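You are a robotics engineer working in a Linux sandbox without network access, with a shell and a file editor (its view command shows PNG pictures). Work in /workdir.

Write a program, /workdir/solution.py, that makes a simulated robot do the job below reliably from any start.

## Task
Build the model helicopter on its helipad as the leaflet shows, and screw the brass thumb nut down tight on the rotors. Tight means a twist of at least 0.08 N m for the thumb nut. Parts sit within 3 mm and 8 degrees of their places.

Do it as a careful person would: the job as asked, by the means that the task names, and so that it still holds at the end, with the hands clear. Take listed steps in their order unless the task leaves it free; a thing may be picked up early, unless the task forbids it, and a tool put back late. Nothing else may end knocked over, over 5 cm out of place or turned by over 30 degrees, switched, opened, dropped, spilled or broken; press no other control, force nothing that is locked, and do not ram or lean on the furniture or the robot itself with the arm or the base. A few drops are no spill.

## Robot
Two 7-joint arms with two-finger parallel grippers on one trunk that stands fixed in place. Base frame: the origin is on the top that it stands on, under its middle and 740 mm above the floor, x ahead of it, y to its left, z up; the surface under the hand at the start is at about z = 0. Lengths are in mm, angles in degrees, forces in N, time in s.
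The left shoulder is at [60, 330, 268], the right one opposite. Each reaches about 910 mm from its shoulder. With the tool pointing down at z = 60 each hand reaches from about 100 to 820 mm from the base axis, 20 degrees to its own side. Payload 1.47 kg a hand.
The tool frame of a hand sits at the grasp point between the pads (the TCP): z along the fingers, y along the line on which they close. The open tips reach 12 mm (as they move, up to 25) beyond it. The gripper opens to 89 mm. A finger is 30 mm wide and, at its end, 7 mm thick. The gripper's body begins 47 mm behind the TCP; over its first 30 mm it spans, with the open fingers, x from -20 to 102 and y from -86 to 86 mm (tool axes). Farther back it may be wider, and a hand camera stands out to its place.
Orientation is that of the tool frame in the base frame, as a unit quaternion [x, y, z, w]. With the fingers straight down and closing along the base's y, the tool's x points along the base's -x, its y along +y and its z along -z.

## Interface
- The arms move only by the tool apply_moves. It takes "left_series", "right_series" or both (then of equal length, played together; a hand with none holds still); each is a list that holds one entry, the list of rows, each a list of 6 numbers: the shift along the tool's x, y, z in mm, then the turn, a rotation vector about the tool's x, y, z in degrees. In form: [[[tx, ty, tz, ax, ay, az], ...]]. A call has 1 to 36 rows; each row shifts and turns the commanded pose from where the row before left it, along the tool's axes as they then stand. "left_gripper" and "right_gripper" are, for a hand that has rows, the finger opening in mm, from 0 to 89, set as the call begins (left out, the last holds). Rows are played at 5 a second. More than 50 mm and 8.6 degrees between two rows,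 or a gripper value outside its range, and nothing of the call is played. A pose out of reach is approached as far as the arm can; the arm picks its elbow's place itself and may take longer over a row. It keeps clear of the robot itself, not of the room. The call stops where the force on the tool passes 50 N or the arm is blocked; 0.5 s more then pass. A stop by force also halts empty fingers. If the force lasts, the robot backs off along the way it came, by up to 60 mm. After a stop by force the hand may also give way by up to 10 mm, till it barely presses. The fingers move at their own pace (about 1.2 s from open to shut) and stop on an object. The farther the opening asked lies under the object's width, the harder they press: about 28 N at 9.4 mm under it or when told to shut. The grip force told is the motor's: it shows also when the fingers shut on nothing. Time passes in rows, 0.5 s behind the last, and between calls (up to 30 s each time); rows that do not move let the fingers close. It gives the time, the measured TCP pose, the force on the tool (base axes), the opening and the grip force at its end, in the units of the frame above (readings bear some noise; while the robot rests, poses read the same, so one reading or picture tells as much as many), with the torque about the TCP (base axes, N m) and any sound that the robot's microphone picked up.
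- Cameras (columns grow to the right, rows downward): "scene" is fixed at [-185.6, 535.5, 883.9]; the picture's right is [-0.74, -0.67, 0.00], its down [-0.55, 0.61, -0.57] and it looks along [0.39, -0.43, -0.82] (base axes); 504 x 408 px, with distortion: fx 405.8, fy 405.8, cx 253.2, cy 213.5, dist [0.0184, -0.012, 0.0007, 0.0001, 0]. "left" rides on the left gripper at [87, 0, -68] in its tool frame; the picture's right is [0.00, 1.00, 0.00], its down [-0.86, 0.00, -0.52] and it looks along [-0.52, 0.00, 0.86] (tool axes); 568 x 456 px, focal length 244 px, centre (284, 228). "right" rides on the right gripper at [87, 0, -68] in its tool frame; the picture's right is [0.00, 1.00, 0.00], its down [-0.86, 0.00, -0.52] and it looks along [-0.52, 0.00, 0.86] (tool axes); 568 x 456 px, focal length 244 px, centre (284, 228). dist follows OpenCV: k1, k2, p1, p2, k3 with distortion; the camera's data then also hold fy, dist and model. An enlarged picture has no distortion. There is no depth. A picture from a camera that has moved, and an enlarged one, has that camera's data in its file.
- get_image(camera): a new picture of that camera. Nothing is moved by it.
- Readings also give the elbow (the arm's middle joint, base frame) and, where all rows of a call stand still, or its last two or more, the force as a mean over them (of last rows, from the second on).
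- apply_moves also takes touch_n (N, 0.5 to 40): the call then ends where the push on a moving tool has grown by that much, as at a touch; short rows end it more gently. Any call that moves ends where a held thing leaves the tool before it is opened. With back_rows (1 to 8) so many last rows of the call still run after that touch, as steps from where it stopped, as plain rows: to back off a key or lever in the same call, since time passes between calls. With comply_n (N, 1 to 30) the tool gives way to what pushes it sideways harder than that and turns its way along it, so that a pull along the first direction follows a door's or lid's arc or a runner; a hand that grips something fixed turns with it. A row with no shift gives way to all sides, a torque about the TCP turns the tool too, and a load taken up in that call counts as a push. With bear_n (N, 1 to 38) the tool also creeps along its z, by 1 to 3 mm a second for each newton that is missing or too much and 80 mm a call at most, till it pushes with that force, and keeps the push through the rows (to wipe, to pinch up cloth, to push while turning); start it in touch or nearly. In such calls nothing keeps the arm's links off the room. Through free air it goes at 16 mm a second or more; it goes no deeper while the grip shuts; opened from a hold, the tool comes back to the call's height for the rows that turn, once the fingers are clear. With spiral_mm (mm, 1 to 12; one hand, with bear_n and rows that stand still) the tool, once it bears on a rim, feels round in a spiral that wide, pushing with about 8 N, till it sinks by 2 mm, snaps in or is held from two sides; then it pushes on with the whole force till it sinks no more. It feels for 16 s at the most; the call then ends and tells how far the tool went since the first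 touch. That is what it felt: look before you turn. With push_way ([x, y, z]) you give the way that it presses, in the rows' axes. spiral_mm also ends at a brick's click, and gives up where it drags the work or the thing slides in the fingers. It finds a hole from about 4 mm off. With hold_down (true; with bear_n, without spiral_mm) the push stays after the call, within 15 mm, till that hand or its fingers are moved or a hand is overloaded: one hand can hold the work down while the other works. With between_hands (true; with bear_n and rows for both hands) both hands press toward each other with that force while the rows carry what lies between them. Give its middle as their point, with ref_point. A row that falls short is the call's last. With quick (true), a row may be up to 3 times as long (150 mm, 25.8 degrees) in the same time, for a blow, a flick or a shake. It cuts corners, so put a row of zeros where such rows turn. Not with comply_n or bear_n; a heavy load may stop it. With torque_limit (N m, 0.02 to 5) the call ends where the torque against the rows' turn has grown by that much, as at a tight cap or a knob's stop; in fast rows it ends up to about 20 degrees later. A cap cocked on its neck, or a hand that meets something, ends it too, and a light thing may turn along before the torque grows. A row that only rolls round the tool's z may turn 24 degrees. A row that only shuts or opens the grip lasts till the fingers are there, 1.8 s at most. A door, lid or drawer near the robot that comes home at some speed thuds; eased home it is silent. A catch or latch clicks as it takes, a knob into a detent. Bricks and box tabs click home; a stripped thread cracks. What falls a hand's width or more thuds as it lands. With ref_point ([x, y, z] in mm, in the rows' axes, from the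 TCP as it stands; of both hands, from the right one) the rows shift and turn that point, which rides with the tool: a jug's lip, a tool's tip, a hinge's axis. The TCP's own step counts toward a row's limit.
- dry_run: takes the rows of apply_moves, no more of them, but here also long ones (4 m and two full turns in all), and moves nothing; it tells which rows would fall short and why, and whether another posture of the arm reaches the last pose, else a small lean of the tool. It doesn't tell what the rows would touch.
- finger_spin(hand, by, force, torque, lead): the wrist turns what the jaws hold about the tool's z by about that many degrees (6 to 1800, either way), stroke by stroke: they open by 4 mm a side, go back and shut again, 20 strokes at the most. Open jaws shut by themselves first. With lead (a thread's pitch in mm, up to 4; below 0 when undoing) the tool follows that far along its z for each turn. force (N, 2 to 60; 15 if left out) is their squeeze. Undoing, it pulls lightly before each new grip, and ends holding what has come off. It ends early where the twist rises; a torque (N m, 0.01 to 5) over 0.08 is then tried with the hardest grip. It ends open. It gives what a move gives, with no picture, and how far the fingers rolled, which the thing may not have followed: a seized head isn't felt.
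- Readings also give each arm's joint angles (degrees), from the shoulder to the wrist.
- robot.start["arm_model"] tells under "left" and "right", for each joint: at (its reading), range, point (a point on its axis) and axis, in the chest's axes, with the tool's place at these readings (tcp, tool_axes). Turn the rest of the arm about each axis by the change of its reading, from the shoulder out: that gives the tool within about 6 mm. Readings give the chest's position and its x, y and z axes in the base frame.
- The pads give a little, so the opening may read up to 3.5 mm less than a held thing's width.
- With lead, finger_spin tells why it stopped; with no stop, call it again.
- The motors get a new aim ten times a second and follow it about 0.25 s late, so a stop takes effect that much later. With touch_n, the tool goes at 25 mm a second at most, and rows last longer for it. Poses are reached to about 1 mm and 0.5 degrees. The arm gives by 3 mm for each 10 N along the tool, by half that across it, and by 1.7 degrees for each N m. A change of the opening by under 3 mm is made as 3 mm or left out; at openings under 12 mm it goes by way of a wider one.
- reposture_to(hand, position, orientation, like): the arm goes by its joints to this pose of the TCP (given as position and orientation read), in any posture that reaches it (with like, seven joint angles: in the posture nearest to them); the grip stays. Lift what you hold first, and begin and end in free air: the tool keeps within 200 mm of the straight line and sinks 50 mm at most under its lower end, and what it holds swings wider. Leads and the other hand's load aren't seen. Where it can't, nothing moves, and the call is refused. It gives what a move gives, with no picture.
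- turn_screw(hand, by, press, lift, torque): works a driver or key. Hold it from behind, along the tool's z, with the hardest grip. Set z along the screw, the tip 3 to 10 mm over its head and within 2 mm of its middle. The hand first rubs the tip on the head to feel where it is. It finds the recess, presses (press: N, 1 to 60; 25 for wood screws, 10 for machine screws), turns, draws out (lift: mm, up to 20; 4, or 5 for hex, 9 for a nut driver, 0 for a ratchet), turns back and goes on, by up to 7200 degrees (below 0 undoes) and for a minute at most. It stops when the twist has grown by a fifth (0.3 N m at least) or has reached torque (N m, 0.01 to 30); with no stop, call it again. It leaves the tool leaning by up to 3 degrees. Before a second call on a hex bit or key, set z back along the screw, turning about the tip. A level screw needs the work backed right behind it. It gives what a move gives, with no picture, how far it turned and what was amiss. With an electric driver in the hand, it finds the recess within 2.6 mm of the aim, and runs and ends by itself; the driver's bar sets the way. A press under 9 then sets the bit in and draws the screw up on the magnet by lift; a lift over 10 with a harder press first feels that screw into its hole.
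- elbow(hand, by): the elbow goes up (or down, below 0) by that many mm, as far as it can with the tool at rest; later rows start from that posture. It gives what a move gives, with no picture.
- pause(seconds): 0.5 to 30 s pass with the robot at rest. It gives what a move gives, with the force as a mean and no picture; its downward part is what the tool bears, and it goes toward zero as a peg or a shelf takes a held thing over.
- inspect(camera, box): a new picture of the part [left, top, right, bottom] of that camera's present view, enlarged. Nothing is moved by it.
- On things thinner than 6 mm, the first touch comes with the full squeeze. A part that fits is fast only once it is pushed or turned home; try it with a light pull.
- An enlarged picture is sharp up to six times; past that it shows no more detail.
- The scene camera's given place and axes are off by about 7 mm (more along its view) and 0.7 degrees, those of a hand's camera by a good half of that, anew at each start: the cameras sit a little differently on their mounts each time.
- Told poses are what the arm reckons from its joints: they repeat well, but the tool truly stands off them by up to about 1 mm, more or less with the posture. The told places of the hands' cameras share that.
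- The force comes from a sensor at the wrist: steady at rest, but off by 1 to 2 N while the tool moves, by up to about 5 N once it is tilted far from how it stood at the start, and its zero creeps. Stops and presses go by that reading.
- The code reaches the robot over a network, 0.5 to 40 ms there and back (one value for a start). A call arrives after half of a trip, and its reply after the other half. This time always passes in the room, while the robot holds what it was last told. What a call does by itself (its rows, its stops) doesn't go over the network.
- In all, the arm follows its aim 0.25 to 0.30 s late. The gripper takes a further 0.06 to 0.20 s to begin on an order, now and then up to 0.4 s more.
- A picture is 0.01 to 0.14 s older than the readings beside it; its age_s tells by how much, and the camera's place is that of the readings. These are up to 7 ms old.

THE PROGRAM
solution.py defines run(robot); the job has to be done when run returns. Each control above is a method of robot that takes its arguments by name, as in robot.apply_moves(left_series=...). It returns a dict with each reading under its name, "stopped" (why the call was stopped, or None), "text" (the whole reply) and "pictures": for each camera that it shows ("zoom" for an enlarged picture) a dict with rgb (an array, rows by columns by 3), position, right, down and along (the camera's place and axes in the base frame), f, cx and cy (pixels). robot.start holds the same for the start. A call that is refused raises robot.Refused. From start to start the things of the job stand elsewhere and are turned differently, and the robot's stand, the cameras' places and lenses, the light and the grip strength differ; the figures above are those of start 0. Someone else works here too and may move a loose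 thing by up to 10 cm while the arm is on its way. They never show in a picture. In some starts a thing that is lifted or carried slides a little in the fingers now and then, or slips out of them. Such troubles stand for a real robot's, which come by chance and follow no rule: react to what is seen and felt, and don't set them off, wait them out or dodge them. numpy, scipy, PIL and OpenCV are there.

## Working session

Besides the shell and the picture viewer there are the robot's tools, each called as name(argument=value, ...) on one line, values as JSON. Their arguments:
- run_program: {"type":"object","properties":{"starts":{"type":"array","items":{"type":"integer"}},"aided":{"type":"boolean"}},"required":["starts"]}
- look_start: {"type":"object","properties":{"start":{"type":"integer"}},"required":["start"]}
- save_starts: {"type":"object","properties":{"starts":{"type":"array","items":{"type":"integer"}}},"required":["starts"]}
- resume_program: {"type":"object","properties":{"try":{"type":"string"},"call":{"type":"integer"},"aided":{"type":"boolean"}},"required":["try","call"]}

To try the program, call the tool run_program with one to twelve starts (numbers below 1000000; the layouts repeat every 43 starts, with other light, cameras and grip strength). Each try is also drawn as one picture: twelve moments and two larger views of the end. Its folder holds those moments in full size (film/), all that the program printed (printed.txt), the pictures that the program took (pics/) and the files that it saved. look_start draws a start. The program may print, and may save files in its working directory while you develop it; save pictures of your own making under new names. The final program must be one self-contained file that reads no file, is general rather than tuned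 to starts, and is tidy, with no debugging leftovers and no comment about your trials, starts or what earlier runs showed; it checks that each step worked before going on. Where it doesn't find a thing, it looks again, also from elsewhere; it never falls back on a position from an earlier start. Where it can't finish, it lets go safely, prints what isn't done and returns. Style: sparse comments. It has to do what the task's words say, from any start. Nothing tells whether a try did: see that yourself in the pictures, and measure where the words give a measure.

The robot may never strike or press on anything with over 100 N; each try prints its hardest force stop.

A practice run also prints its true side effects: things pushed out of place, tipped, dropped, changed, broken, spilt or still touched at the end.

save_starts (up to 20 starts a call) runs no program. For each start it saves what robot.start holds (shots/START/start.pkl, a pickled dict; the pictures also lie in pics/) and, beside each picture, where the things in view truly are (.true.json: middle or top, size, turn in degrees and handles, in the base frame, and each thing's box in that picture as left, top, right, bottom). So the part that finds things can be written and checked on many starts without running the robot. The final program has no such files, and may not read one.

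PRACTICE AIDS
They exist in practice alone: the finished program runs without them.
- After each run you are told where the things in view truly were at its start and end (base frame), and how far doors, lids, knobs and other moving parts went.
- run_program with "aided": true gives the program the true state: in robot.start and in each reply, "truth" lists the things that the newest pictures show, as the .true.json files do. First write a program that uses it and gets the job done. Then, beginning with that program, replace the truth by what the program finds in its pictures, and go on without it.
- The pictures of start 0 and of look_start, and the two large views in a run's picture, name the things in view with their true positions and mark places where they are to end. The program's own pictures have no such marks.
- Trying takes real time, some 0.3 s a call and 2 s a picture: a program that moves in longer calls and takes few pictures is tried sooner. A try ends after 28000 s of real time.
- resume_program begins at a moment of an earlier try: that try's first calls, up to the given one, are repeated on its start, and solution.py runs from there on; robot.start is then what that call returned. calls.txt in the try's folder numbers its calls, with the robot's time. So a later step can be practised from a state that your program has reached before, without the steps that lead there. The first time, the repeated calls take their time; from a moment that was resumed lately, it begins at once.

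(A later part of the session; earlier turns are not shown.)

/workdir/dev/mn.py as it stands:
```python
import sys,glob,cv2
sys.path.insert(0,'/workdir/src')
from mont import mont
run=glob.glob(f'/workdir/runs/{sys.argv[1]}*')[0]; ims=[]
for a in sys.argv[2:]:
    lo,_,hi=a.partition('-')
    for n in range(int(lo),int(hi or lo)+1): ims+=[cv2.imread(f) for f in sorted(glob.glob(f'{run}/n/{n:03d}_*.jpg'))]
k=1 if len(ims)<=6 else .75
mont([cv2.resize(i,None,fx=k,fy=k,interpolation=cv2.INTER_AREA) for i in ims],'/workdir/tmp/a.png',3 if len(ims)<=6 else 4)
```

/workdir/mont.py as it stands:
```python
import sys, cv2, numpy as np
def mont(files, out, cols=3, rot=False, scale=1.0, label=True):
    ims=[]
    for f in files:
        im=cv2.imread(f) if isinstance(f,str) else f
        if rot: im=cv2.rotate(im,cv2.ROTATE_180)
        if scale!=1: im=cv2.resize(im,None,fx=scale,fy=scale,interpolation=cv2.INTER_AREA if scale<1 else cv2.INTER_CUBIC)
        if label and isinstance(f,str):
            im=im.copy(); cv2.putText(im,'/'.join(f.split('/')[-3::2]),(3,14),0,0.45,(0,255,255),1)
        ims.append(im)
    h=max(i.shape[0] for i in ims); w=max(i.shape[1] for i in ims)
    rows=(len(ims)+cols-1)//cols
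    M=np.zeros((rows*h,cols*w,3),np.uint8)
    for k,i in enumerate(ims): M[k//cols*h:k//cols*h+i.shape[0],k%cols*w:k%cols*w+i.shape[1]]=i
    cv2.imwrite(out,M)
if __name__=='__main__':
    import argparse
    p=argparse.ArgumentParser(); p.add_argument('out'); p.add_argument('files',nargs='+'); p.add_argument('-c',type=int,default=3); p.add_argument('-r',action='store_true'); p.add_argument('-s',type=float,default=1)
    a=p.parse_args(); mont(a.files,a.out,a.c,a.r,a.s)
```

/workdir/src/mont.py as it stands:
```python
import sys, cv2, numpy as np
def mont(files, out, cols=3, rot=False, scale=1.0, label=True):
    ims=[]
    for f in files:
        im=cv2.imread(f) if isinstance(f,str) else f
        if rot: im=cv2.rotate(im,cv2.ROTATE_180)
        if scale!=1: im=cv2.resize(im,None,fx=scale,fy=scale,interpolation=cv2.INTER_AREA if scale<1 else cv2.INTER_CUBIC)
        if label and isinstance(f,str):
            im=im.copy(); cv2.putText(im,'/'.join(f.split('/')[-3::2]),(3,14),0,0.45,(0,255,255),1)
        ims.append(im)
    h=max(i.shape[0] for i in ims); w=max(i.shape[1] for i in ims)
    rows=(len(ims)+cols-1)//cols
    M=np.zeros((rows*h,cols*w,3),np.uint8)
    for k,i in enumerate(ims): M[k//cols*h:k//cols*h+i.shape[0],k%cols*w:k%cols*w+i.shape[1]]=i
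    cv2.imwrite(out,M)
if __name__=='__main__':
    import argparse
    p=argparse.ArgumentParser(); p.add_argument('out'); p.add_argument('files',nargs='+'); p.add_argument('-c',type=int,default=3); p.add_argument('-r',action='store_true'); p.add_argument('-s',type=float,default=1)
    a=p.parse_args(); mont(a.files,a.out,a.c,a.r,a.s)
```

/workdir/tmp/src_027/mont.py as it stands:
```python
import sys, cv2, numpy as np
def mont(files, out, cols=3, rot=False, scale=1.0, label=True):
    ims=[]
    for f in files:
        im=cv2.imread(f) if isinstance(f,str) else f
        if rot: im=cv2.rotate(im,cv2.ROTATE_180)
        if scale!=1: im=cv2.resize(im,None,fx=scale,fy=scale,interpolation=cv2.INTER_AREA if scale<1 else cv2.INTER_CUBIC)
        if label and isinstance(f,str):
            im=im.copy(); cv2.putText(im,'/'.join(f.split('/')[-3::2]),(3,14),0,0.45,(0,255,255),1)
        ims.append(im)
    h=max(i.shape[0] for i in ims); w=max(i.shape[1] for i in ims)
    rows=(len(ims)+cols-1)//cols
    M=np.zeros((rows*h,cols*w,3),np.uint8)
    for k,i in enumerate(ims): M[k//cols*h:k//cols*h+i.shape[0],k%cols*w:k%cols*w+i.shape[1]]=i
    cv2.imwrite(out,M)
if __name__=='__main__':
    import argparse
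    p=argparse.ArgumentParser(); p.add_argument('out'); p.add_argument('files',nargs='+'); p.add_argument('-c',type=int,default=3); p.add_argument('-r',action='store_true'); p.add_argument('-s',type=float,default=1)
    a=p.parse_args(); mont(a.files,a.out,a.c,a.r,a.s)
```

run_program(starts=[22,24,27,28,29,30], aided=true)

```text
start 22: the program ran to its end; ended at 771 s after 523 calls; force stops 0; side effects: none; picture: runs/039_start22/film.png
truly, at the start (base frame, mm): helipad middle [226.0, 6.0, 37.0], turned -124.0 degrees; landing gear middle [302.0, 211.0, 16.0], turned 38.0 degrees; cabin middle [307.0, 413.0, 60.0], turned -156.0 degrees; canopy middle [256.0, -302.0, 21.0], turned -115.0 degrees; tail boom middle [367.0, 309.0, 22.0], turned -177.0 degrees; tail fin middle [206.0, -367.0, 25.0], turned 6.0 degrees; engine cowl middle [349.0, -218.0, 16.0], turned -34.0 degrees; rotor middle [400.0, 25.0, 15.0], turned -90.0 degrees; rotor middle [437.0, -207.0, 15.0], turned -104.0 degrees; rotor spacer middle [411.0, 231.0, 14.0], turned -153.0 degrees; thumb nut middle [324.0, -357.0, 15.0], turned -51.0 degrees; helicopter leaflet middle [601.0, 65.0, 133.0], turned -89.0 degrees; helicopter project board middle [335.0, 5.0, 6.0], turned -90.0 degrees
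truly, at the end (base frame, mm): helipad middle [224.0, 6.0, 37.0], turned -124.0 degrees; landing gear middle [196.0, -36.0, 33.0], turned 56.0 degrees; cabin middle [191.0, -37.0, 95.0], turned -123.0 degrees; canopy middle [168.0, -77.0, 68.0], turned -123.0 degrees; tail boom middle [248.0, 48.0, 78.0], turned -124.0 degrees; tail fin middle [277.0, 93.0, 99.0], turned -124.0 degrees; engine cowl middle [195.0, -31.0, 90.0], turned -124.0 degrees; rotor middle [192.0, -34.0, 105.0], turned -123.0 degrees; rotor middle [191.0, -34.0, 131.0], turned -119.0 degrees; thumb nut middle [190.0, -34.0, 145.0], turned -155.0 degrees
the gear isn't where it was; trying again
the left arm was stopped: stopped (left hand): the held thing left the tool; the commanded pose is now the mea; trying again
The helicopter is built and its nut is tight.

start 24: the program ran to its end; ended at 1614 s after 1184 calls; force stops 0; side effects: none; picture: runs/039_start24/film.png
truly, at the start (base frame, mm): helipad middle [223.0, -16.0, 36.0], turned -54.0 degrees; landing gear middle [238.0, 276.0, 16.0], turned -66.0 degrees; cabin middle [336.0, 283.0, 63.0], turned -87.0 degrees; canopy middle [275.0, -383.0, 18.0], turned -137.0 degrees; tail boom middle [461.0, 230.0, 20.0], turned 81.0 degrees; tail fin middle [213.0, -313.0, 25.0], turned 56.0 degrees; engine cowl middle [456.0, -267.0, 16.0], turned 38.0 degrees; rotor middle [400.0, 25.0, 15.0], turned -90.0 degrees; rotor middle [473.0, -22.0, 15.0], turned -97.0 degrees; rotor spacer middle [398.0, 220.0, 14.0], turned -139.0 degrees; thumb nut middle [458.0, -190.0, 15.0], turned 136.0 degrees; helicopter leaflet middle [613.0, -6.0, 133.0], turned -90.0 degrees; helicopter project board middle [335.0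, 5.0, 6.0], turned -90.0 degrees
truly, at the end (base frame, mm): helipad middle [222.0, -1.0, 35.0], turned -50.0 degrees; landing gear middle [254.0, -40.0, 33.0], turned 130.0 degrees; cabin middle [209.0, 12.0, 94.0], turned -47.0 degrees; canopy middle [386.0, 135.0, 21.0], turned 150.0 degrees; tail boom middle [99.0, 98.0, 29.0], turned -60.0 degrees; tail fin middle [43.0, 131.0, 6.0], turned -55.0 degrees; engine cowl middle [205.0, 16.0, 87.0], turned -47.0 degrees; rotor middle [199.0, 21.0, 127.0], turned -48.0 degrees; rotor middle [205.0, 16.0, 102.0], turned -47.0 degrees; thumb nut middle [197.0, 23.0, 141.0], turned -161.0 degrees
the left arm was stopped: stopped (left hand): the held thing left the tool; the commanded pose is now the mea; trying again
the canopy didn't come up with the hand; trying again
Not finished: the canopy could not be got right. Parts not on: canopy. The nut is tight.

start 27: the program ran to its end; ended at 698 s after 455 calls; force stops 0; side effects: none; picture: runs/039_start27/film.png
truly, at the start (base frame, mm): helipad middle [263.0, -83.0, 37.0], turned -90.0 degrees; cabin middle [273.0, 243.0, 63.0], turned -27.0 degrees; canopy middle [206.0, -390.0, 21.0], turned 38.0 degrees; tail boom middle [461.0, 235.0, 21.0], turned 42.0 degrees; tail fin middle [280.0, -494.0, 17.0], turned 50.0 degrees; engine cowl middle [417.0, -277.0, 16.0], turned -93.0 degrees; rotor middle [396.0, -63.0, 15.0], turned -90.0 degrees; rotor middle [408.0, -420.0, 15.0], turned -56.0 degrees; rotor spacer middle [343.0, 14.0, 14.0], turned -60.0 degrees; thumb nut middle [468.0, -271.0, 15.0], turned 158.0 degrees; helicopter leaflet middle [611.0, -74.0, 133.0], turned -91.0 degrees; helicopter project board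 middle [331.0, -83.0, 6.0], turned -90.0 degrees
truly, at the end (base frame, mm): helipad middle [263.0, -83.0, 37.0], turned -90.0 degrees; landing gear middle [263.0, -133.0, 34.0], turned 90.0 degrees; cabin middle [263.0, -136.0, 96.0], turned -89.0 degrees; canopy middle [264.0, -182.0, 70.0], turned -89.0 degrees; tail boom middle [263.0, -34.0, 77.0], turned -91.0 degrees; tail fin middle [264.0, 20.0, 97.0], turned -91.0 degrees; engine cowl middle [262.0, -129.0, 91.0], turned -89.0 degrees; rotor middle [263.0, -133.0, 106.0], turned 92.0 degrees; rotor middle [263.0, -133.0, 132.0], turned -88.0 degrees; rotor spacer middle [263.0, -133.0, 119.0], turned -148.0 degrees; thumb nut middle [263.0, -133.0, 146.0], turned 122.0 degrees
The helicopter is built and its nut is tight.

start 28: the program ran to its end; ended at 889 s after 630 calls; force stops 0; side effects: none; picture: runs/039_start28/film.png
truly, at the start (base frame, mm): helipad middle [263.0, -38.0, 37.0], turned -88.0 degrees; landing gear middle [235.0, 166.0, 16.0], turned -88.0 degrees; cabin middle [241.0, 302.0, 63.0], turned -116.0 degrees; canopy middle [259.0, -234.0, 21.0], turned 36.0 degrees; tail boom middle [445.0, 322.0, 20.0], turned 166.0 degrees; tail fin middle [222.0, -445.0, 6.0], turned -23.0 degrees; engine cowl middle [311.0, -333.0, 16.0], turned 160.0 degrees; rotor middle [433.0, -54.0, 15.0], turned 68.0 degrees; rotor middle [405.0, -330.0, 15.0], turned -71.0 degrees; rotor spacer middle [316.0, 289.0, 14.0], turned -116.0 degrees; thumb nut middle [346.0, -31.0, 15.0], turned 104.0 degrees; helicopter leaflet middle [602.0, -25.0, 133.0], turned -92.0 degrees; helicopter project board middle [331.0, -36.0, 6.0], turned -88.0 degrees
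truly, at the end (base frame, mm): helipad middle [264.0, -38.0, 37.0], turned -88.0 degrees; landing gear middle [265.0, -88.0, 34.0], turned 92.0 degrees; cabin middle [265.0, -91.0, 96.0], turned -87.0 degrees; canopy middle [268.0, -138.0, 70.0], turned -87.0 degrees; tail boom middle [261.0, 10.0, 77.0], turned -88.0 degrees; tail fin middle [260.0, 64.0, 97.0], turned -88.0 degrees; engine cowl middle [265.0, -84.0, 91.0], turned -87.0 degrees; rotor middle [265.0, -88.0, 132.0], turned 92.0 degrees; rotor middle [265.0, -88.0, 106.0], turned 93.0 degrees; thumb nut middle [265.0, -88.0, 146.0], turned 33.0 degrees
the nut isn't where it was; trying again
The helicopter is built and its nut is tight.

start 29: the program ran to its end; ended at 810 s after 529 calls; force stops 0; side effects: none; picture: runs/039_start29/film.png
truly, at the start (base frame, mm): helipad middle [216.0, -5.0, 37.0], turned -91.0 degrees; landing gear middle [161.0, 212.0, 16.0], turned 113.0 degrees; cabin middle [266.0, 338.0, 63.0], turned 38.0 degrees; canopy middle [186.0, -223.0, 21.0], turned -91.0 degrees; tail boom middle [391.0, 309.0, 23.0], turned -71.0 degrees; engine cowl middle [272.0, -318.0, 16.0], turned -36.0 degrees; rotor middle [320.0, -35.0, 15.0], turned -87.0 degrees; rotor middle [367.0, -283.0, 15.0], turned -91.0 degrees; rotor spacer middle [281.0, 156.0, 14.0], turned -142.0 degrees; thumb nut middle [411.0, -290.0, 15.0], turned 34.0 degrees; helicopter leaflet middle [567.0, 113.0, 133.0], turned -90.0 degrees; helicopter project board middle [284.0, -6.0, 6.0], turned -91.0 degrees
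truly, at the end (base frame, mm): helipad middle [216.0, -5.0, 37.0], turned -91.0 degrees; cabin middle [216.0, -58.0, 96.0], turned -90.0 degrees; canopy middle [216.0, -105.0, 70.0], turned -90.0 degrees; tail boom middle [216.0, 44.0, 77.0], turned -91.0 degrees; tail fin middle [217.0, 98.0, 97.0], turned -91.0 degrees; engine cowl middle [215.0, -52.0, 91.0], turned -90.0 degrees; rotor middle [215.0, -55.0, 106.0], turned 91.0 degrees; rotor middle [215.0, -55.0, 132.0], turned -88.0 degrees; thumb nut middle [216.0, -55.0, 146.0], turned -19.0 degrees
The helicopter is built and its nut is tight.

start 30: the program ran to its end; ended at 866 s after 601 calls; force stops 0; side effects: none; picture: runs/039_start30/film.png
truly, at the start (base frame, mm): helipad middle [224.0, -98.0, 37.0], turned -101.0 degrees; landing gear middle [202.0, 170.0, 16.0], turned -12.0 degrees; cabin middle [278.0, 300.0, 61.0], turned -162.0 degrees; canopy middle [245.0, -416.0, 21.0], turned 23.0 degrees; tail boom middle [448.0, 193.0, 22.0], turned -35.0 degrees; tail fin middle [195.0, -358.0, 25.0], turned -139.0 degrees; engine cowl middle [428.0, -276.0, 16.0], turned 149.0 degrees; rotor middle [383.0, -77.0, 15.0], turned -91.0 degrees; rotor middle [352.0, -333.0, 15.0], turned 90.0 degrees; rotor spacer middle [347.0, 25.0, 14.0], turned -66.0 degrees; thumb nut middle [430.0, -202.0, 15.0], turned 62.0 degrees; helicopter leaflet middle [585.0, -138.0, 133.0], turned -91.0 degrees; helicopter project board middle [318.0, -96.0, 6.0], turned -91.0 degrees
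truly, at the end (base frame, mm): helipad middle [224.0, -98.0, 37.0], turned -101.0 degrees; landing gear middle [215.0, -147.0, 34.0], turned 79.0 degrees; cabin middle [214.0, -150.0, 96.0], turned -100.0 degrees; canopy middle [206.0, -197.0, 69.0], turned -100.0 degrees; tail boom middle [232.0, -50.0, 77.0], turned -101.0 degrees; tail fin middle [242.0, 3.0, 97.0], turned -100.0 degrees; engine cowl middle [215.0, -143.0, 91.0], turned -99.0 degrees; rotor middle [214.0, -148.0, 106.0], turned 82.0 degrees; rotor middle [214.0, -148.0, 132.0], turned 81.0 degrees; thumb nut middle [214.0, -147.0, 146.0], turned -10.0 degrees
the right arm has no posture for that; trying again
the boom isn't where it was; trying again
The helicopter is built and its nut is tight.
```

```bash
cd /workdir; grep -v "feel" runs/039_start24/log.txt | cut -c1-210 | head -150
```

```text
{'rotor': 1.18, 'second rotor': 1.13, 'cabin': 1.15, 'boom': 1.11, 'gear': 1.1, 'cowl': 1.14, 'fin': 1.19, 'nut': 1.16, 'spacer': 1.01, 'canopy': 1.02} [223.1 -16.1   7.4] [ 1.1  1.8 57.3]
checkpoint helipad 67.5 cpu 19
== gear seat r c11/1 w54+16 lean 0>2 s0 d4.5 at [237.8 276.6   8. ] 67.5
#1 follow gear s0.83 c0.76 n459 d[ 0.9 -0.6  0. ] r[ 0.  -0.   0.1]
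#2 follow gear s0.81 c0.48 n400 d[0.2 0.1 0. ] r[ 0.  -0.   0.1]
grip gear [ 0.1 -0.6 -0. ] 54.0 54
#3 gripped gear s0.80 c0.47 n352 d[-0.1  0.3  0.1] r[-0.2 -0.   0.1]
#4 SLID 0.25 gear s0.84 c0.68 n354 d[-0.1  0.2 -5.1] r[ 0.  -0.1 -0.2]
#5 pad  s0.90 c0.00 n1004 d[ 0.6 -1.1 -0.6] r[-0.1 -0.  -0. ]
#6 held gear s0.80 c0.76 n354 d[-0.1 -0.   0. ] r[-0.  -0.1  0. ]
#7 pad  s0.90 c0.00 n1664 [0.89, 0.91] d[-0.1  0.1  0.1] r[-0.1  0.1  0. ]
 try 0 [ 0.4 -0.   0. ] None
  lower 16.3 [ 0.3 -0.8 -0.2] [-1.  -0.1] stopped in row 4
#8 held gear s0.79 c0.77 n354 d[-0. -0. -0.] r[-0. -0. -0.]
#9 pad  s0.90 c0.00 n2316 [0.89, 0.91, 0.91] d[ 0.1  0.  -0. ] r[-0.1  0.   0. ]
 try 1 [ 0.2 -0.2 -0. ] None
  lower 0.3 [ 0.1 -0.1  0.5] [-0.3 -0. ] stopped in row 9
#10 pad  s0.90 c0.00 n1090 d[-0.1 -0.   0.1] r[ 0.2 -0.1 -0. ]
#11 sits 1.11 gear s0.83 c0.74 n422 d[-0.1  0.2  0.5] r[-0.3  0.4  0.4]
checkpoint gear 130.8 cpu 22
== cabin seat l c19/10 w44+16 lean 10>9 s-0 d11.2 at [336.4 283.5   8. ] 130.8
#12 follow cabin s0.83 c0.73 n440 d[-0.7  0.1  0. ] r[-0.  -0.   0.2]
#13 follow cabin s0.79 c0.48 n395 d[-0.1  0.2  0. ] r[-0.   0.   0.1]
grip cabin [ 0.7 -0.7  0.1] 43.9 44
#14 gripped cabin s0.87 c0.44 n298 d[-0.9  0.   0.8] r[-0.1 -0.1  0.1]
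#15 held cabin s0.90 c0.37 n298 d[-0.1 -0.   0.1] r[ 0.   0.2 -0.1]
#16 pad  s0.90 c0.00 n426 d[-0.5  1.5  0.5] r[ 0.1 -0.   0. ]
#17 held cabin s0.93 c0.37 n298 d[-0.1  0.   0.1] r[ 0. -0.  0.]
#18 pad  s0.90 c0.00 n772 [0.9, 0.89] d[ 0.1 -0.1  0.1] r[-0.  0.  0.]
 try 0 [ 0.3 -0.5  0. ] None
  lower 0.5 [0.5 0.2 0.8] [0.3 0.1] stopped in row 6
rocked 0.04 [-0.5  1.  -0. ]
#19 pad  s0.93 c0.00 n389 d[ 2.   0.6 -0.7] r[-0.3  1.4  0. ]
#20 sits 1.14 cabin s0.88 c0.69 n347 d[0.2 0.  0.4] r[-0.   0.   0.2]
checkpoint cabin 169.4 cpu 24
== boom seat l c9/2 w22+16 lean 0>1 s0 d6.0 at [461.3 230.4   8. ] 169.4
#21 follow boom s0.89 c0.83 n307 d[-1.1 -2.   0. ] r[-0.  0.  0.]
#22 follow boom s0.87 c0.80 n291 d[ 0.1 -0.2  0. ] r[-0.   0.   0.1]
grip boom [ 0.3 -1.   0.4] 22.0 22
#23 gripped boom s0.89 c0.80 n100 d[-1.3  0.   0.2] r[-0.1 -0.1  0.3]
#24 held boom s0.87 c0.77 n105 d[ 0.2 -0.1  0. ] r[ 0. -0. -0.]
#25 pad  s0.94 c0.00 n272 d[ 0.   0.1 -0.3] r[-0.1  0.1  0. ]
#26 held boom s0.93 c0.81 n99 d[-0.1 -0.1  0. ] r[-0.1 -0.2  0.1]
#27 pad  s0.95 c0.00 n478 [0.94, 0.96] d[ 0.  -0.   0.3] r[-0.1 -0.1  0. ]
 try 0 [-0.  -0.4  0. ] None
  lower -0.1 [-0.3  0.4  0.7] [-0.2 -0. ] stopped in row 6
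rocked 0.17 [ 0.4 -1.   0. ]
#28 pad  s0.93 c0.00 n240 d[-1.8 -0.8 -0. ] r[ 0.5 -1.2 -0. ]
#29 sits 1.25 boom s0.94 c0.86 n272 d[0.2 0.4 0.5] r[ 0.1  0.2 -0.2]
checkpoint boom 204.1 cpu 26
#30 examine 1.08 canopy s0.88 c0.66 n474 [0.88, 0.88] at [ 274.5 -382.7   18.3] tilt 22
== canopy seat r c65/47 w42+16 lean 22>2 s0 d-1.5 at [ 274.7 -378.     6.7] 211.8
#31 follow canopy s0.82 c0.77 n275 d[ 0.6  0.6 -0. ] r[-0.   0.  -0.1]
#32 follow canopy s0.80 c0.76 n259 d[0.  0.4 0. ] r[-0.   0.   0.3]
grip canopy [ 0.1 -0.3  0.1] 41.8 41.5
#33 gripped canopy s0.82 c0.74 n257 d[-0.2  0.2  0.4] r[0.5 0.7 0.5]
#34 held canopy s0.80 c0.70 n257 d[ 0.2 -0.1  0. ] r[-0.1  0.2 -0.2]
#35 pad  s0.82 c0.00 n437 d[ 0.3 -0.2 -0.2] r[-0.1  0.2 -0. ]
#36 held canopy s0.83 c0.69 n257 d[-0.2  0.   0. ] r[-0.   0.2  0.2]
#37 pad  s0.82 c0.00 n739 [0.82, 0.82] d[-0.1 -0.   0.1] r[-0. -0.  0.]
 try 0 [ 0.1 -0.   0. ] None
  lower -0.4 [ 0.3 -0.1  0.9] [0.4 0.7] stopped in row 5
rocked 0.07 [-0.6  1.   0. ]
#38 pad  s0.85 c0.00 n458 d[ 1.9  0.6 -0.4] r[-0.6  1.1 -0.1]
#39 sits 1.21 canopy s0.88 c0.90 n220 d[ 0.1 -0.4  0.2] r[ 0.6  0.  -1.6]
checkpoint canopy 254.4 cpu 32
== cowl seat r c11/2 w34+16 lean 0>1 s0 d6.0 at [ 455.5 -268.     8. ] 254.4
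#40 follow cowl s0.93 c0.73 n220 d[0.5 0.8 0. ] r[ 0. -0. -0.]
#41 follow cowl s0.91 c0.70 n215 d[0.2 0.4 0. ] r[ 0. -0.  0.]
grip cowl [0.2 0.1 0.2] 33.8 34
#42 gripped cowl s0.88 c0.65 n167 d[-0.   0.1  0.1] r[-0.4 -0.3 -0.2]
#43 held cowl s0.87 c0.40 n170 d[-0.   0.1 -0.1] r[0.2 0.2 0.3]
#44 pad  s0.83 c0.00 n521 d[ 0.8 -0.6  0.2] r[0.  0.1 0. ]
#45 held cowl s0.82 c0.44 n168 d[ 0. -0. -0.] r[ 0.1 -0.   0. ]
#46 pad  s0.83 c0.00 n975 [0.83, 0.84] d[0. 0. 0.] r[ 0.  0. -0.]
 try 0 [-0.5  0.1  0. ] None
  lower 53.7 [ 0.2 -0.3  0.5] [0.6 0.7] stopped in row 9
#47 pad  s0.82 c0.00 n512 d[ 0.   0.2 -0.1] r[-0.1  0.   0.1]
#48 sits 1.26 cowl s0.95 c0.82 n157 d[-0.3  0.   0.1] r[-0.1 -0.3 -0.3]
checkpoint cowl 294.8 cpu 34
== fin seat l c38/24 w6+16 lean 10>9 s-0 d8.2 at [ 212.3 -314.3    8. ] 294.8
#49 follow fin s0.94 c0.65 n179 d[0.1 0.8 0. ] r[ 0.   0.  -0.4]
#50 follow fin s0.90 c0.50 n176 d[-0.  -0.5  0. ] r[0.  0.  0.1]
grip fin [ 0.7 -0.3  0.7] 6.1 6
#51 gripped fin s0.85 c0.43 n81 d[-0.5  0.1  0.5] r[-0.3  0.3  0.4]
#52 held fin s0.87 c0.47 n82 d[-0.1 -0.   0.1] r[ 0.1 -0.  -0.3]
#53 pad  s0.94 c0.00 n221 d[-1.2  0.9  0.3] r[ 0.1 -0.1 -0. ]
#54 boom boom s0.92 c0.00 n293 d[0.4 0.2 0.3] r[0.3 0.2 0. ]
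#55 held fin s0.86 c0.44 n82 d[-0.   0.   0.1] r[ 0.1 -0.  -0.1]
#56 pad  s0.94 c0.00 n437 [0.94, 0.94] d[ 0.1 -0.3 -0.2] r[0.1 0.  0. ]
#57 boom boom s0.96 c0.00 n206 d[-0.1  0.1  0. ] r[ 0. -0.  0.]
 try 0 [ 0.  -0.3  0. ] None
  lower -0.5 [-0.1  0.5  0.4] [-0.3  0.1] stopped in row 5
#58 pad  s0.96 c0.00 n218 d[-0.   0.2 -0.2] r[-0.  -0.1  0. ]
#59 boom boom s0.96 c0.00 n178 d[ 0.6 -0.3 -0. ] r[ 0.  -0.  -0.3]
#60 sits 1.15 fin s0.94 c0.52 n165 d[ 0.3 -0.1 -0.2] r[0.1 0.2 0.3]
checkpoint fin 333.3 cpu 36
#61 examine 1.14 rotor s0.86 c0.77 n768 [0.87, 0.84] at [472.4 -21.8  15. ] tilt 0
== rotor seat r c8/2 w22+16 lean 0>1 s0 d6.0 at [472.4 -21.8   8. ] 339.0
#62 follow rotor s0.85 c0.82 n323 d[ 0.3 -0.9  0. ] r[-0.  0. -0.]
#63 follow rotor s0.81 c0.78 n294 d[-0.  -0.6  0. ] r[-0.  0.  0.]
grip rotor [ 0.1 -0.2 -0.1] 22.0 22
#64 gripped rotor s0.82 c0.76 n178 d[ 0.3  0.3 -0.2] r[-0.2  1.1 -0.6]
#65 SLID 0.82 rotor s0.92 c0.45 n170 d[-0.3 -0.   2.2] r[ 0.4 -0.4 -1.9]
#66 pad  s0.87 c0.00 n451 d[ 1.1 -0.9 -0.4] r[-0.1  0.2  0.1]
#67 held rotor s0.92 c0.40 n173 d[ 0.1 -0.   0. ] r[ 0.   0.1 -0. ]
#68 pad  s0.85 c0.00 n934 [0.87, 0.83] d[-0.   0.1  0.1] r[ 0.  0. -0.]
 try 0 [-0.1  0.1 -0. ] None
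  lower 50.7 [ 0.1 -0.1 -0.3] [-0.2  0.1] stopped in row 4
#69 held rotor s0.92 c0.42 n173 d[-0.1  0.   0. ] r[-0.   0.1  0. ]
#70 pad  s0.84 c0.00 n1419 [0.87, 0.83, 0.83] d[0.  0.  0.1] r[-0. -0. -0.]
 try 1 [ 0.4 -0.2 -0. ] None
  lower 51.0 [ 0.3 -0.5  0. ] [-0.2  1.4] stopped in row 4
 try 2 [ 0.1  0.4 -0. ] None
  lower 37.8 [0.1 0.1 0.5] [-0.4 -0. ] stopped in row 9
#71 pad  s0.82 c0.00 n539 d[0.1 0.  0.1] r[-0.1  0.  -0.1]
#72 sits 1.15 rotor s0.91 c0.60 n249 d[ 0.2  0.  -0.3] r[ 0.   0.1 -0.1]
checkpoint rotor 389.3 cpu 41
== spacer seat l c4/1 w16+16 lean 0>1 s0 d4.5 at [398.1 220.2   8. ] 389.3
#73 follow spacer s0.82 c0.53 n173 d[-0.9 -0.1  0. ] r[0. 0. 0.]
#74 follow spacer s0.83 c0.48 n170 d[-0.4 -0.1  0. ] r[-0.   0.  -0.1]
grip spacer [-0.2 -0.1  0.2] 15.8 16
#75 gripped spacer s0.91 c0.45 n133 d[-0.7  0.   0.7] r[ 0.1 -0.2  0. ]
#76 held spacer s0.87 c0.36 n132 d[-0.  -0.   0.1] r[ 0.  -0.1 -0. ]
#77 pad  s0.82 c0.00 n646 d[-1.   1.3 -0.2] r[ 0.1 -0.   0.1]
#78 held spacer s0.89 c0.39 n132 d[-0.1 -0.   0.1] r[-0.  0.  0.]
#79 pad  s0.82 c0.00 n1209 [0.82, 0.82] d[-0.  -0.2  0.1] r[ 0.  0. -0.]
 try 0 [-0.2  0.5 -0. ] None
  lower 24.0 [ 0.1  0.3 -0.7] [-0.2 -1. ] stopped in row 9
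#80 pad  s0.76 c0.00 n564 d[ 0.1 -0.2 -0.1] r[ 0.2 -0.1 -0. ]
#81 sits 1.21 spacer s0.88 c0.90 n96 d[ 0.4 -0.3 -0.3] r[0.5 0.4 0.4]
checkpoint spacer 446.9 cpu 43
#82 examine 1.06 second rotor s0.85 c0.53 n805 [0.86, 0.84] at [399.6  25.3  15. ] tilt 0
== second rotor seat l c10/2 w22+16 lean 0>1 s0 d6.0 at [399.6  25.3   8. ] 452.8
#83 follow second rotor s0.84 c0.69 n326 d[-0.2 -0.4  0. ] r[ 0.   0.  -0.1]
#84 follow second rotor s0.79 c0.60 n310 d[ 0.2 -0.2  0. ] r[ 0. -0.  0.]
grip second rotor [-0.  -0.4  0.2] 22.0 22
#85 gripped second rotor s0.88 c0.43 n174 d[ 1.2  0.1 -0. ] r[-0.3 -1.2 -0.1]
#86 held second rotor s0.88 c0.44 n178 d[-0.  0.  0.] r[-0.  -0.1  0.2]
#87 pad  s0.79 c0.00 n503 d[-0.3  0.3 -0.1] r[-0.1 -0.2 -0. ]
#88 held second rotor s0.87 c0.43 n178 d[0.1 0.  0. ] r[-0.  -0.1 -0. ]
#89 pad  s0.80 c0.00 n978 [0.79, 0.8] d[ 0.1 -0.3  0. ] r[0.1 0.1 0. ]
 try 0 [ 0.6  0.1 -0. ] None
  lower 11.7 [0.1 0.6 0. ] [-0.4 -0.1] stopped in row 8
  lower 11.7 [ 0.   0.7 -0.3] [-0.3 -0.1] stopped in row 3
  lower -0.7 [0.3 0.1 0.4] [-0.5  0.1] stopped in row 6
#90 pad  s0.78 c0.00 n580 d[ 0.   0.1 -0.3] r[ 0.   0.2 -0. ]
#91 sits 1.09 second rotor s0.84 c0.63 n255 d[-0.  -0.5 -0.6] r[ 0.6  0.1 -0.2]
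checkpoint second rotor 486.7 cpu 47
== nut seat r c6/1 w26+16 lean 0>0 s0 d4.5 at [ 458.  -190.9    8. ] 486.7
```

View /workdir/runs/039_start24/film.png

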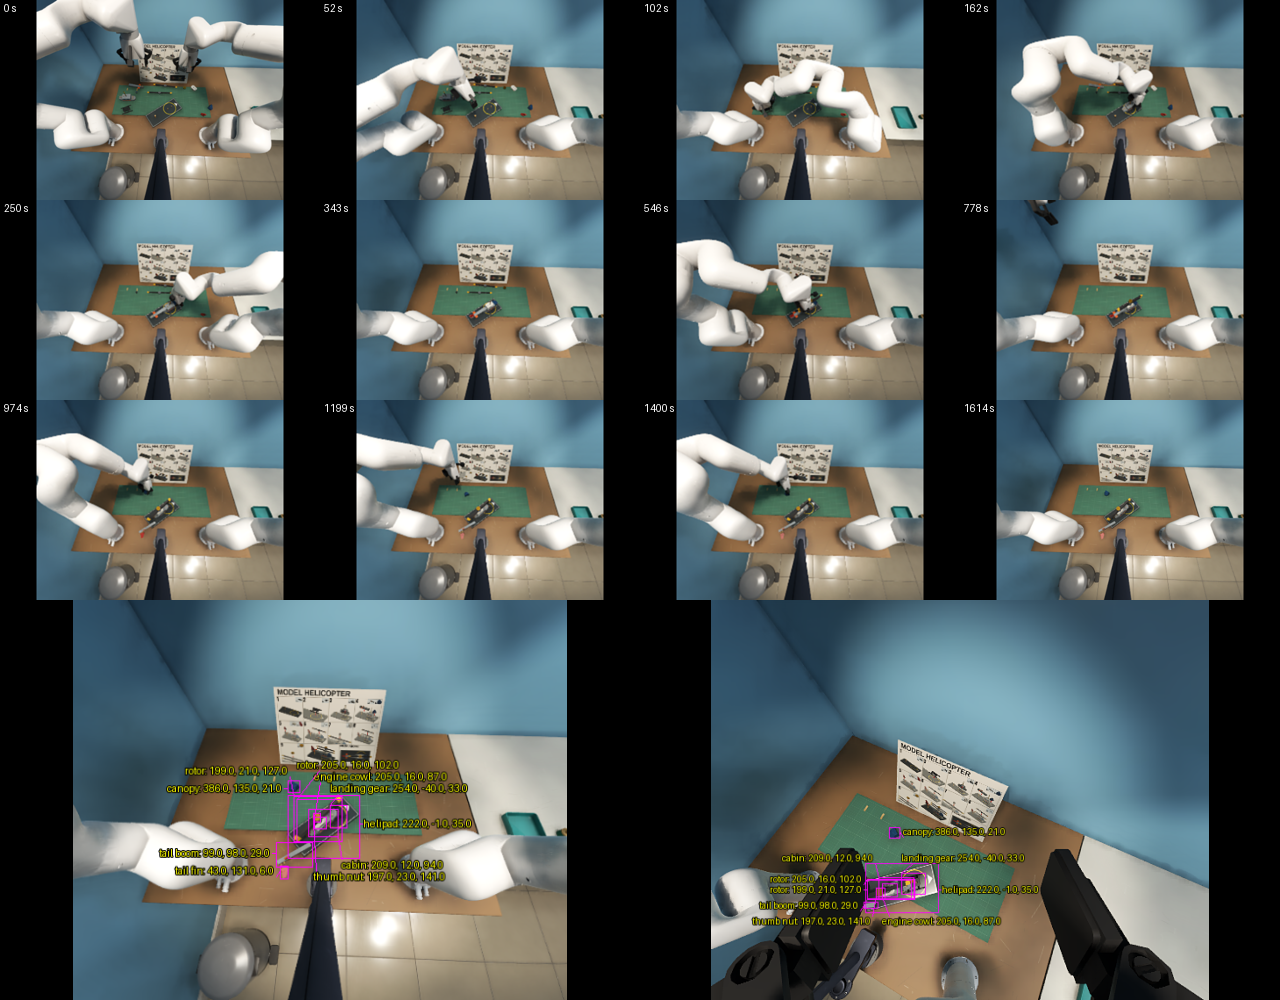

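```bash
cd /workdir && grep -v "feel" runs/039_start24/log.txt | cut -c1-230 | sed -n 150,235p
```

```text
== nut seat r c6/1 w26+16 lean 0>0 s0 d4.5 at [ 458.  -190.9    8. ] 486.7
#92 follow nut s0.89 c0.75 n109 d[-0.5  1.2 -0. ] r[-0.  -0.   1.5]
#93 follow nut s0.90 c0.82 n109 d[-0.1  0.3 -0. ] r[-0.  -0.  -1.4]
grip nut [ 0.2  0.  -0.6] 25.9 25.5
#94 gripped nut s0.91 c0.87 n94 d[0.3 0.3 0. ] r[ 0.6 -0.1 -0. ]
#95 held nut s0.91 c0.78 n94 d[-0.1 -0.  -0. ] r[ 0.   0.1 -0. ]
#96 pad  s0.77 c0.00 n702 d[ 0.5 -1.2 -0.2] r[-0.1 -0.2  0.1]
#97 held nut s0.90 c0.80 n94 d[0. 0. 0.] r[ 0.1 -0.  -0. ]
#98 pad  s0.75 c0.00 n1297 [0.76, 0.74] d[-0.2 -0.1  0.1] r[0.1 0.1 0. ]
 try 0 [0.  0.9 0. ] None
  lower -0.4 [-0.1 -0.5  0.5] [0.1 0.2] stopped in row 5
#99 pad  s0.75 c0.00 n712 d[ 0.5  0.5 -0. ] r[-0.2  0.  -0.1]
#100 sits 1.17 nut s0.90 c0.71 n111 d[ 0.1 -0.3 -0.2] r[ 0.5  0.3 -0.4]
checkpoint nut 521.2 cpu 50
#101 pad  s0.76 c0.00 n1168 [0.8, 0.73] d[ 0.4 -0.6 -0.1] r[ 0.1  0.1 -0. ]
#102 sits 1.02 rotor s0.76 c0.69 n480 [0.74, 0.78] d[ 0.2 -0.2  0.2] r[ 0.2 -0.3  4.7]
#103 pad  s0.76 c0.00 n1182 [0.8, 0.72] d[-0.2 -0.1  0. ] r[ 0. -0. -0.]
#104 sits 1.08 second rotor s0.81 c0.71 n668 [0.88, 0.73] d[-0.  -0.3  0.3] r[ 0.7 -0.8  0.1]
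skew [np.float64(4.7), np.float64(0.1)]
#105 pad  s0.79 c0.00 n611 d[-0.9  1.2  0.4] r[ 0.1 -0.1 -0. ]
#106 pad  s0.77 c0.00 n1209 [0.72, 0.81] d[-0.1 -0.2 -0.3] r[0.1 0.  0. ]
#107 sits 1.09 rotor s0.84 c0.61 n471 [0.82, 0.87] d[ 0.1 -0.1  0.5] r[ 0.2 -0.3  0.1]
#108 pad  s0.79 c0.00 n1166 [0.72, 0.88] d[-0.4  0.   0. ] r[ 0. -0. -0.]
#109 sits 1.10 second rotor s0.86 c0.61 n720 [0.83, 0.88] d[-0.1 -0.1  0.3] r[ 0.2 -0.2 -1.1]
skew [np.float64(0.1), np.float64(-1.1)]
#110 pad  s0.76 c0.00 n709 d[-0.1 -0.7 -0.1] r[-0.3 -0.1  0. ]
{'stopped': None, 'clock': 626.2, 'head pan, tilt': [2.0, 63.3], 'fingers rolled': 720.0, 'strokes': 6} [ 1.   0.3 25.7]
{'stopped': None, 'clock': 678.5, 'head pan, tilt': [2.0, 63.3], 'fingers rolled': 720.0, 'strokes': 6} [ 0.6 -0.3 25.7]
{'stopped': 'the twist at the wrist rose to the torque asked for', 'clock': 738.2, 'head pan, tilt': [2.0, 63.3], 'fingers rolled': 687.0, 'strokes': 7} [ 0.2  1.1 23.5]
#111 pad  s0.82 c0.00 n1020 [0.8, 0.84] d[ 0.3 -0.1 -0.2] r[-0.  -0.  -0.1]
#112 sits 1.03 rotor s0.75 c0.74 n432 [0.75, 0.75] d[ 0.  -0.1  0.3] r[ 0.2 -0.1 -0. ]
#113 pad  s0.82 c0.00 n1017 [0.8, 0.84] d[-0.1  0.1  0. ] r[-0. -0.  0.]
#114 sits 1.14 second rotor s0.87 c0.71 n661 [0.87, 0.87] d[-0.1 -0.1  0.3] r[ 0.9 -1.2 -1.3]
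skew [np.float64(-0.0), np.float64(-1.4)]
#115 pad  s0.82 c0.00 n1016 [0.8, 0.84] d[-0.1  0.1  0.1] r[ 0. -0.  0.]
#116 nut 1.07 nut s0.92 c0.49 n225 [0.92, 0.92] d[ 0.1 -0.  -5.6] r[-0.3  0.2  0. ]
#117 pad  s0.80 c0.00 n585 [0.78, 0.81] d[-0.7  0.3  0.4] r[-0. -0.  0.]
#118 sits 1.01 canopy s0.78 c0.77 n386 [0.79, 0.76] d[0.4 0.5 3.7] r[ 0.1 -0.2 -0.4]
#119 examine 0.83 canopy s0.76 c0.73 n385 [0.76, 0.77] at [282.6 -96.2  73.4] tilt 1
#120 survey canopy s0.58 c0.26 n78 at [163.8  82.   45.2] tilt 52
#121 examine 0.37 canopy s0.31 c0.21 n378 [0.37, 0.24] at [172.4  96.4  40.6] tilt 91
#122 examine 0.44 canopy s0.35 c0.14 n274 [0.31, 0.37] at [205.1  84.3  41. ] tilt 90
#123 survey canopy s0.43 c0.05 n194 [0.48, 0.27] at [164.1  75.8  36.4] tilt 0
#124 survey canopy s0.33 c0.21 n381 [0.39, 0.22] at [219.3  15.8  41.9] tilt 90
== canopy ASIDE l c95/78 w42+16 lean 1>0 s0 d-3.0 at [282.8 -96.1  60.9] 860.7
#125 follow canopy s0.82 c0.68 n148 d[-0.6 -0.6 -0. ] r[-0.  0.  0.]
#126 follow canopy s0.71 c0.60 n135 d[ 0.  -1.2  0. ] r[-0.   0.   0.1]
grip canopy [-0.4 -0.4  0.7] 39.6 41.5
#127 gripped canopy s0.79 c0.41 n113 d[-0.4  0.2  0. ] r[0.8 0.5 0.6]
#128 examine 1.15 canopy s0.87 c0.74 n533 [0.86, 0.88] at [384.9 133.   20.5] tilt 0
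== canopy ASIDE l c1/1 w34+16 lean 0>0 s0 d4.5 at [384.9 133.    8. ] 915.0
#129 follow canopy s0.90 c0.79 n232 d[0.8 0.2 0. ] r[ 0.  -0.   0.4]
#130 follow canopy s0.87 c0.77 n229 d[ 0.1 -0.1  0. ] r[ 0.  -0.   0.1]
grip canopy [-0.3  0.1  0.7] 33.8 34
#131 gripped canopy s0.88 c0.64 n170 d[0.1 0.2 0.2] r[ 0.5 -0.7  0.8]
#132 examine 1.12 canopy s0.84 c0.76 n507 [0.83, 0.85] at [383.7 134.2  20.5] tilt 0
== canopy ASIDE l c1/1 w42+16 lean 0>0 s0 d4.5 at [383.7 134.2   8. ] 954.1
#133 follow canopy s0.78 c0.41 n226 d[0.4 0.7 0. ] r[-0. -0.  0.]
#134 follow canopy s0.84 c0.47 n219 d[-0.1  0.2  0. ] r[ 0.  -0.   0.2]
grip canopy [-0.   0.4  0.2] 41.0 41.5
#135 gripped canopy s0.82 c0.42 n162 d[-0.2 -0.  -0.5] r[-0.3  3.5 -0.3]
#136 examine 1.08 canopy s0.83 c0.67 n498 [0.79, 0.86] at [385.  134.   20.5] tilt 0
== canopy ASIDE l c1/1 w42+16 lean 0>0 s0 d4.5 at [385. 134.   8.] 988.2
#137 follow canopy s0.81 c0.60 n226 d[-0.1  0.6  0. ] r[-0. -0.  0.]
#138 follow canopy s0.82 c0.56 n219 d[-0.4 -0.1  0. ] r[-0.  -0.   0.1]
grip canopy [ 0.1 -0.2  0.2] 41.0 41.5
#139 gripped canopy s0.90 c0.62 n185 d[-0.6 -0.   1. ] r[-0.2  0.6  0.1]
!! the left arm was stopped: stopped (left hand): the held thing left the tool; the commanded pose is now the measured one
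#140 examine 1.10 canopy s0.84 c0.68 n497 [0.83, 0.86] at [371.  152.8  25. ] tilt 90
== canopy ASIDE l c55/23 w42+16 lean 30>23 s-0 d9.0 at [381.3 159.9  25. ] 1015.8
#141 follow canopy s0.78 c0.57 n244 d[ 0.3 -0.3  0. ] r[ 0.  -0.   0.1]
#142 follow canopy s0.88 c0.52 n241 d[ 0.1 -0.2  0. ] r[ 0.  -0.  -0.1]
grip canopy [ 0.   0.3 -0.5] 40.0 41.5
#143 gripped canopy s0.86 c0.33 n231 d[0.3 0.  0.3] r[-0.6  0.5 -0.2]
#144 examine 1.11 canopy s0.84 c0.75 n545 [0.84, 0.85] at [382.2 138.6  20.5] tilt 0
== canopy ASIDE l c2/1 w42+16 lean 0>0 s0 d4.5 at [382.2 138.6   8. ] 1059.3
#145 follow canopy s0.79 c0.43 n226 d[ 0.6 -0.9 -0. ] r[ 0.   0.  -0.2]
#146 follow canopy s0.81 c0.51 n219 d[ 0.  -0.2  0. ] r[ 0.   0.  -0.3]
grip canopy [-0.1 -0.3  0.3] 41.0 41.5
#147 gripped canopy s0.85 c0.58 n185 d[-0.5  0.2  0.1] r[-0.   0.6  0.4]
!! the canopy didn't come up with the hand
#148 examine 1.19 canopy s0.91 c0.78 n505 [0.88, 0.94] at [378.5 142.4  20.5] tilt 0
== canopy ASIDE l c2/1 w42+16 lean 0>0 s0 d4.5 at [378.5 142.4   8. ] 1084.4
#149 follow canopy s0.78 c0.47 n226 d[ 0.6 -0.4 -0. ] r[ 0.   0.  -0.1]
#150 follow canopy s0.81 c0.53 n219 d[ 0.3 -0.7  0. ] r[0.  0.  0.1]
grip canopy [ 0.1 -0.1 -0.2] 41.0 41.5
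```

```bash
cd /workdir && cat dev/debug.py; grep -n "TRUTH" runs/039_start24/log.txt | head -20; python dev/mn.py 039_start24 39,117-119,125-127
```

```text
import pickle, os, time
np.set_printoptions(precision=1, suppress=True, linewidth=200)
LOG = open("log.txt", "w"); NOTES = [0]
def say(*a): print(*a, file=LOG, flush=True)
def overlay(v, items, others=()):
    im = np.ascontiguousarray((255*(v.rgb[:, :, ::-1]/255.)**.65).astype(np.uint8))
    for (sh, T), col in zip(items, [(255, 0, 255), (0, 255, 255)]):
        k, _ = sh.seen_edges(apply(inv(T), v.eye)); p = apply(T, sh.at[k]); p = p[v.clear(p, others)]
        for u in v.project(p): cv2.circle(im, tuple(int(x) for x in np.round(u*8)), 6, col, -1, cv2.LINE_AA, 3)
    return im
def note(job, tag, name, fit, views, before=None, arm=None):
    NOTES[0] += 1; n = NOTES[0]
    sh = SHAPES[kind_of(name)] if isinstance(name, str) else name; label = name if isinstance(name, str) else ""
    s = f"#{n} {tag} {label}"
    if fit is not None:
        s += f" s{fit.support:.2f} c{getattr(fit,'tint',0):.2f} n{fit.seen:.0f}"
        if len(fit.supports) > 1: s += f" {np.round(fit.supports, 2).tolist()}"
        if before is not None:
            A = hand_axes(arm.tool) if arm else np.eye(3); piv = apply(inv(before), apply(arm.tool, 20*Z)) if arm else sh.middle if label else on_helipad("cowl")
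            s += f" d{(apply(fit.pose, piv)-apply(before, piv))@A} r{rotvec(fit.pose[:3,:3]@before[:3,:3].T)@A}"
        else: s += f" at {apply(fit.pose, sh.middle)} tilt {angle(fit.pose[:3,2], Z):.0f}"
    say(s)
    os.makedirs("n", exist_ok=True)
    for i, v in enumerate(views):
        im = overlay(v, [(sh, fit.pose)] if fit is not None else [])
        cv2.putText(im, f"{n} {tag} {label}", (4, 18), 0, .6, (0, 255, 255), 2); cv2.imwrite(f"n/{n:03d}_{i}.jpg", im)
    key = lambda shape: next((k for k, x in SHAPES.items() if x is shape), None)
    vs = [dict(png=cv2.imencode(".png", v.rgb)[1], f=v.f, c=v.centre, told=v.told, camera=v.camera,
               blockers=[(key(b) or next(w for w in range(90) if hand_shape(w, "camera") is b), T) for b, T in v.blockers]) for v in views]
    pickle.dump(dict(tag=tag, name=label, pose=None if fit is None else fit.pose, before=before, views=vs, built=list(job.built),
                     things={k: T for k, (_, T) in job.things.items()}, tool=arm and arm.tool, wall=job.wall), open(f"n/{n:03d}.pkl", "wb"))
def desc(pl, name, p, seat):
    h = p.hold; T = (pl.seat(name)@p.goal if seat else p.goal)@h.tool; tip = h.tool[:3, :3].T@(apply(h.tool, [0, 0, fingertip(h.grip.width)])-h.grip.middle)
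    return f"{'seat' if seat else 'ASIDE'} {p.arm.side[0]} c{p.cost:.0f}/{h.cost:.0f} w{h.grip.width:.0f}+{p.opening-round(h.grip.width)} lean {angle(h.pick[:3,2],-Z):.0f}>{angle(T[:3,2],-Z):.0f} s{tip[0]:.0f} d{tip[2]:.1f} at {pl.things[name][1][:3,3]}"
def checkpoint(job):
    state = dict(things={k: T for k, (_, T) in job.things.items()}, mounts=[a.mount for a in job.arms], clock=job.arms[0].readings["clock"],
                 **{k: getattr(job, k) for k in ("built", "doubtful", "surveys", "wall", "back", "floor", "play", "leads", "merits", "anchor")})
    pickle.dump(state, open(f"cp_{job.built[-1].replace(' ', '_')}.pkl", "wb"))
    say("checkpoint", job.built[-1], state["clock"], "cpu %.0f" % time.process_time())
def restore(job):
    if job.arms[0].readings["clock"] < 1: return False
    state = pickle.load(open(open("/workdir/dev/resume.txt").read().strip(), "rb"))
    for k, T in state.pop("things").items(): job.put(k, T)
    for a, m in zip(job.arms, state.pop("mounts")): a.mount = m
    job.__dict__.update(state); return True
def report(job):
    seen = {}
    for c in ("scene", "left", "right"):
        for t in job.arms[0].robot.get_image(camera=c).get("truth") or []: seen[t["name"], tuple(t["centre"])] = t
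    pad = next((t for t in seen.values() if t["name"] == "helipad"), None)
    if pad is None: return
    P = job.things["helipad"][1]; out = []
    names = {"landing gear": "gear", "tail boom": "boom", "tail fin": "fin", "engine cowl": "cowl", "rotor spacer": "spacer", "thumb nut": "nut"}
    for t in seen.values():
        k = names.get(t["name"], t["name"]); at = (np.array(t["centre"]) - pad["centre"]) @ P[:3, :3] + SHAPES["helipad"].middle
        if k == "rotor" and at[2] > 111: k = "second rotor"
        if k not in STEPS: continue
        d = at - on_helipad(k) - SHAPES[kind_of(k)].middle + (k == "nut") * 6.4 * Z; yaw = (t["yaw"] - pad["yaw"] + 180) % 360 - 180
        if kind_of(k) in ("gear", "rotor"): yaw = (yaw + 90) % 180 - 90
        out.append(f"{k[-7:]} {np.linalg.norm(d):.1f}/{0 if k in ROUND else yaw:.0f}" + ("/TILT" if abs(t["tilt"] - pad["tilt"]) > 4 else ""))
    say("TRUTH", len(out), "; ".join(out), "clock", job.arms[0].readings["clock"])
318:TRUTH 10 gear 3.1/0; cabin 70.5/3/TILT; canopy 246.0/-160; boom 120.0/-10/TILT; fin 154.5/-5/TILT; cowl 69.3/3/TILT; d rotor 80.5/2/TILT; rotor 73.1/3/TILT; spacer 77.1/0/TILT; nut 83.1/0/TILT clock 1613.9Traceback (most recent call last):
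  File "/workdir/dev/mn.py", line 7, in <module>
    for n in range(int(lo),int(hi or lo)+1): ims+=[cv2.imread(f) for f in sorted(glob.glob(f'{run}/n/{n:03d}_*.jpg'))]
                   ~~~^^^^
ValueError: invalid literal for int() with base 10: '39,117'
```

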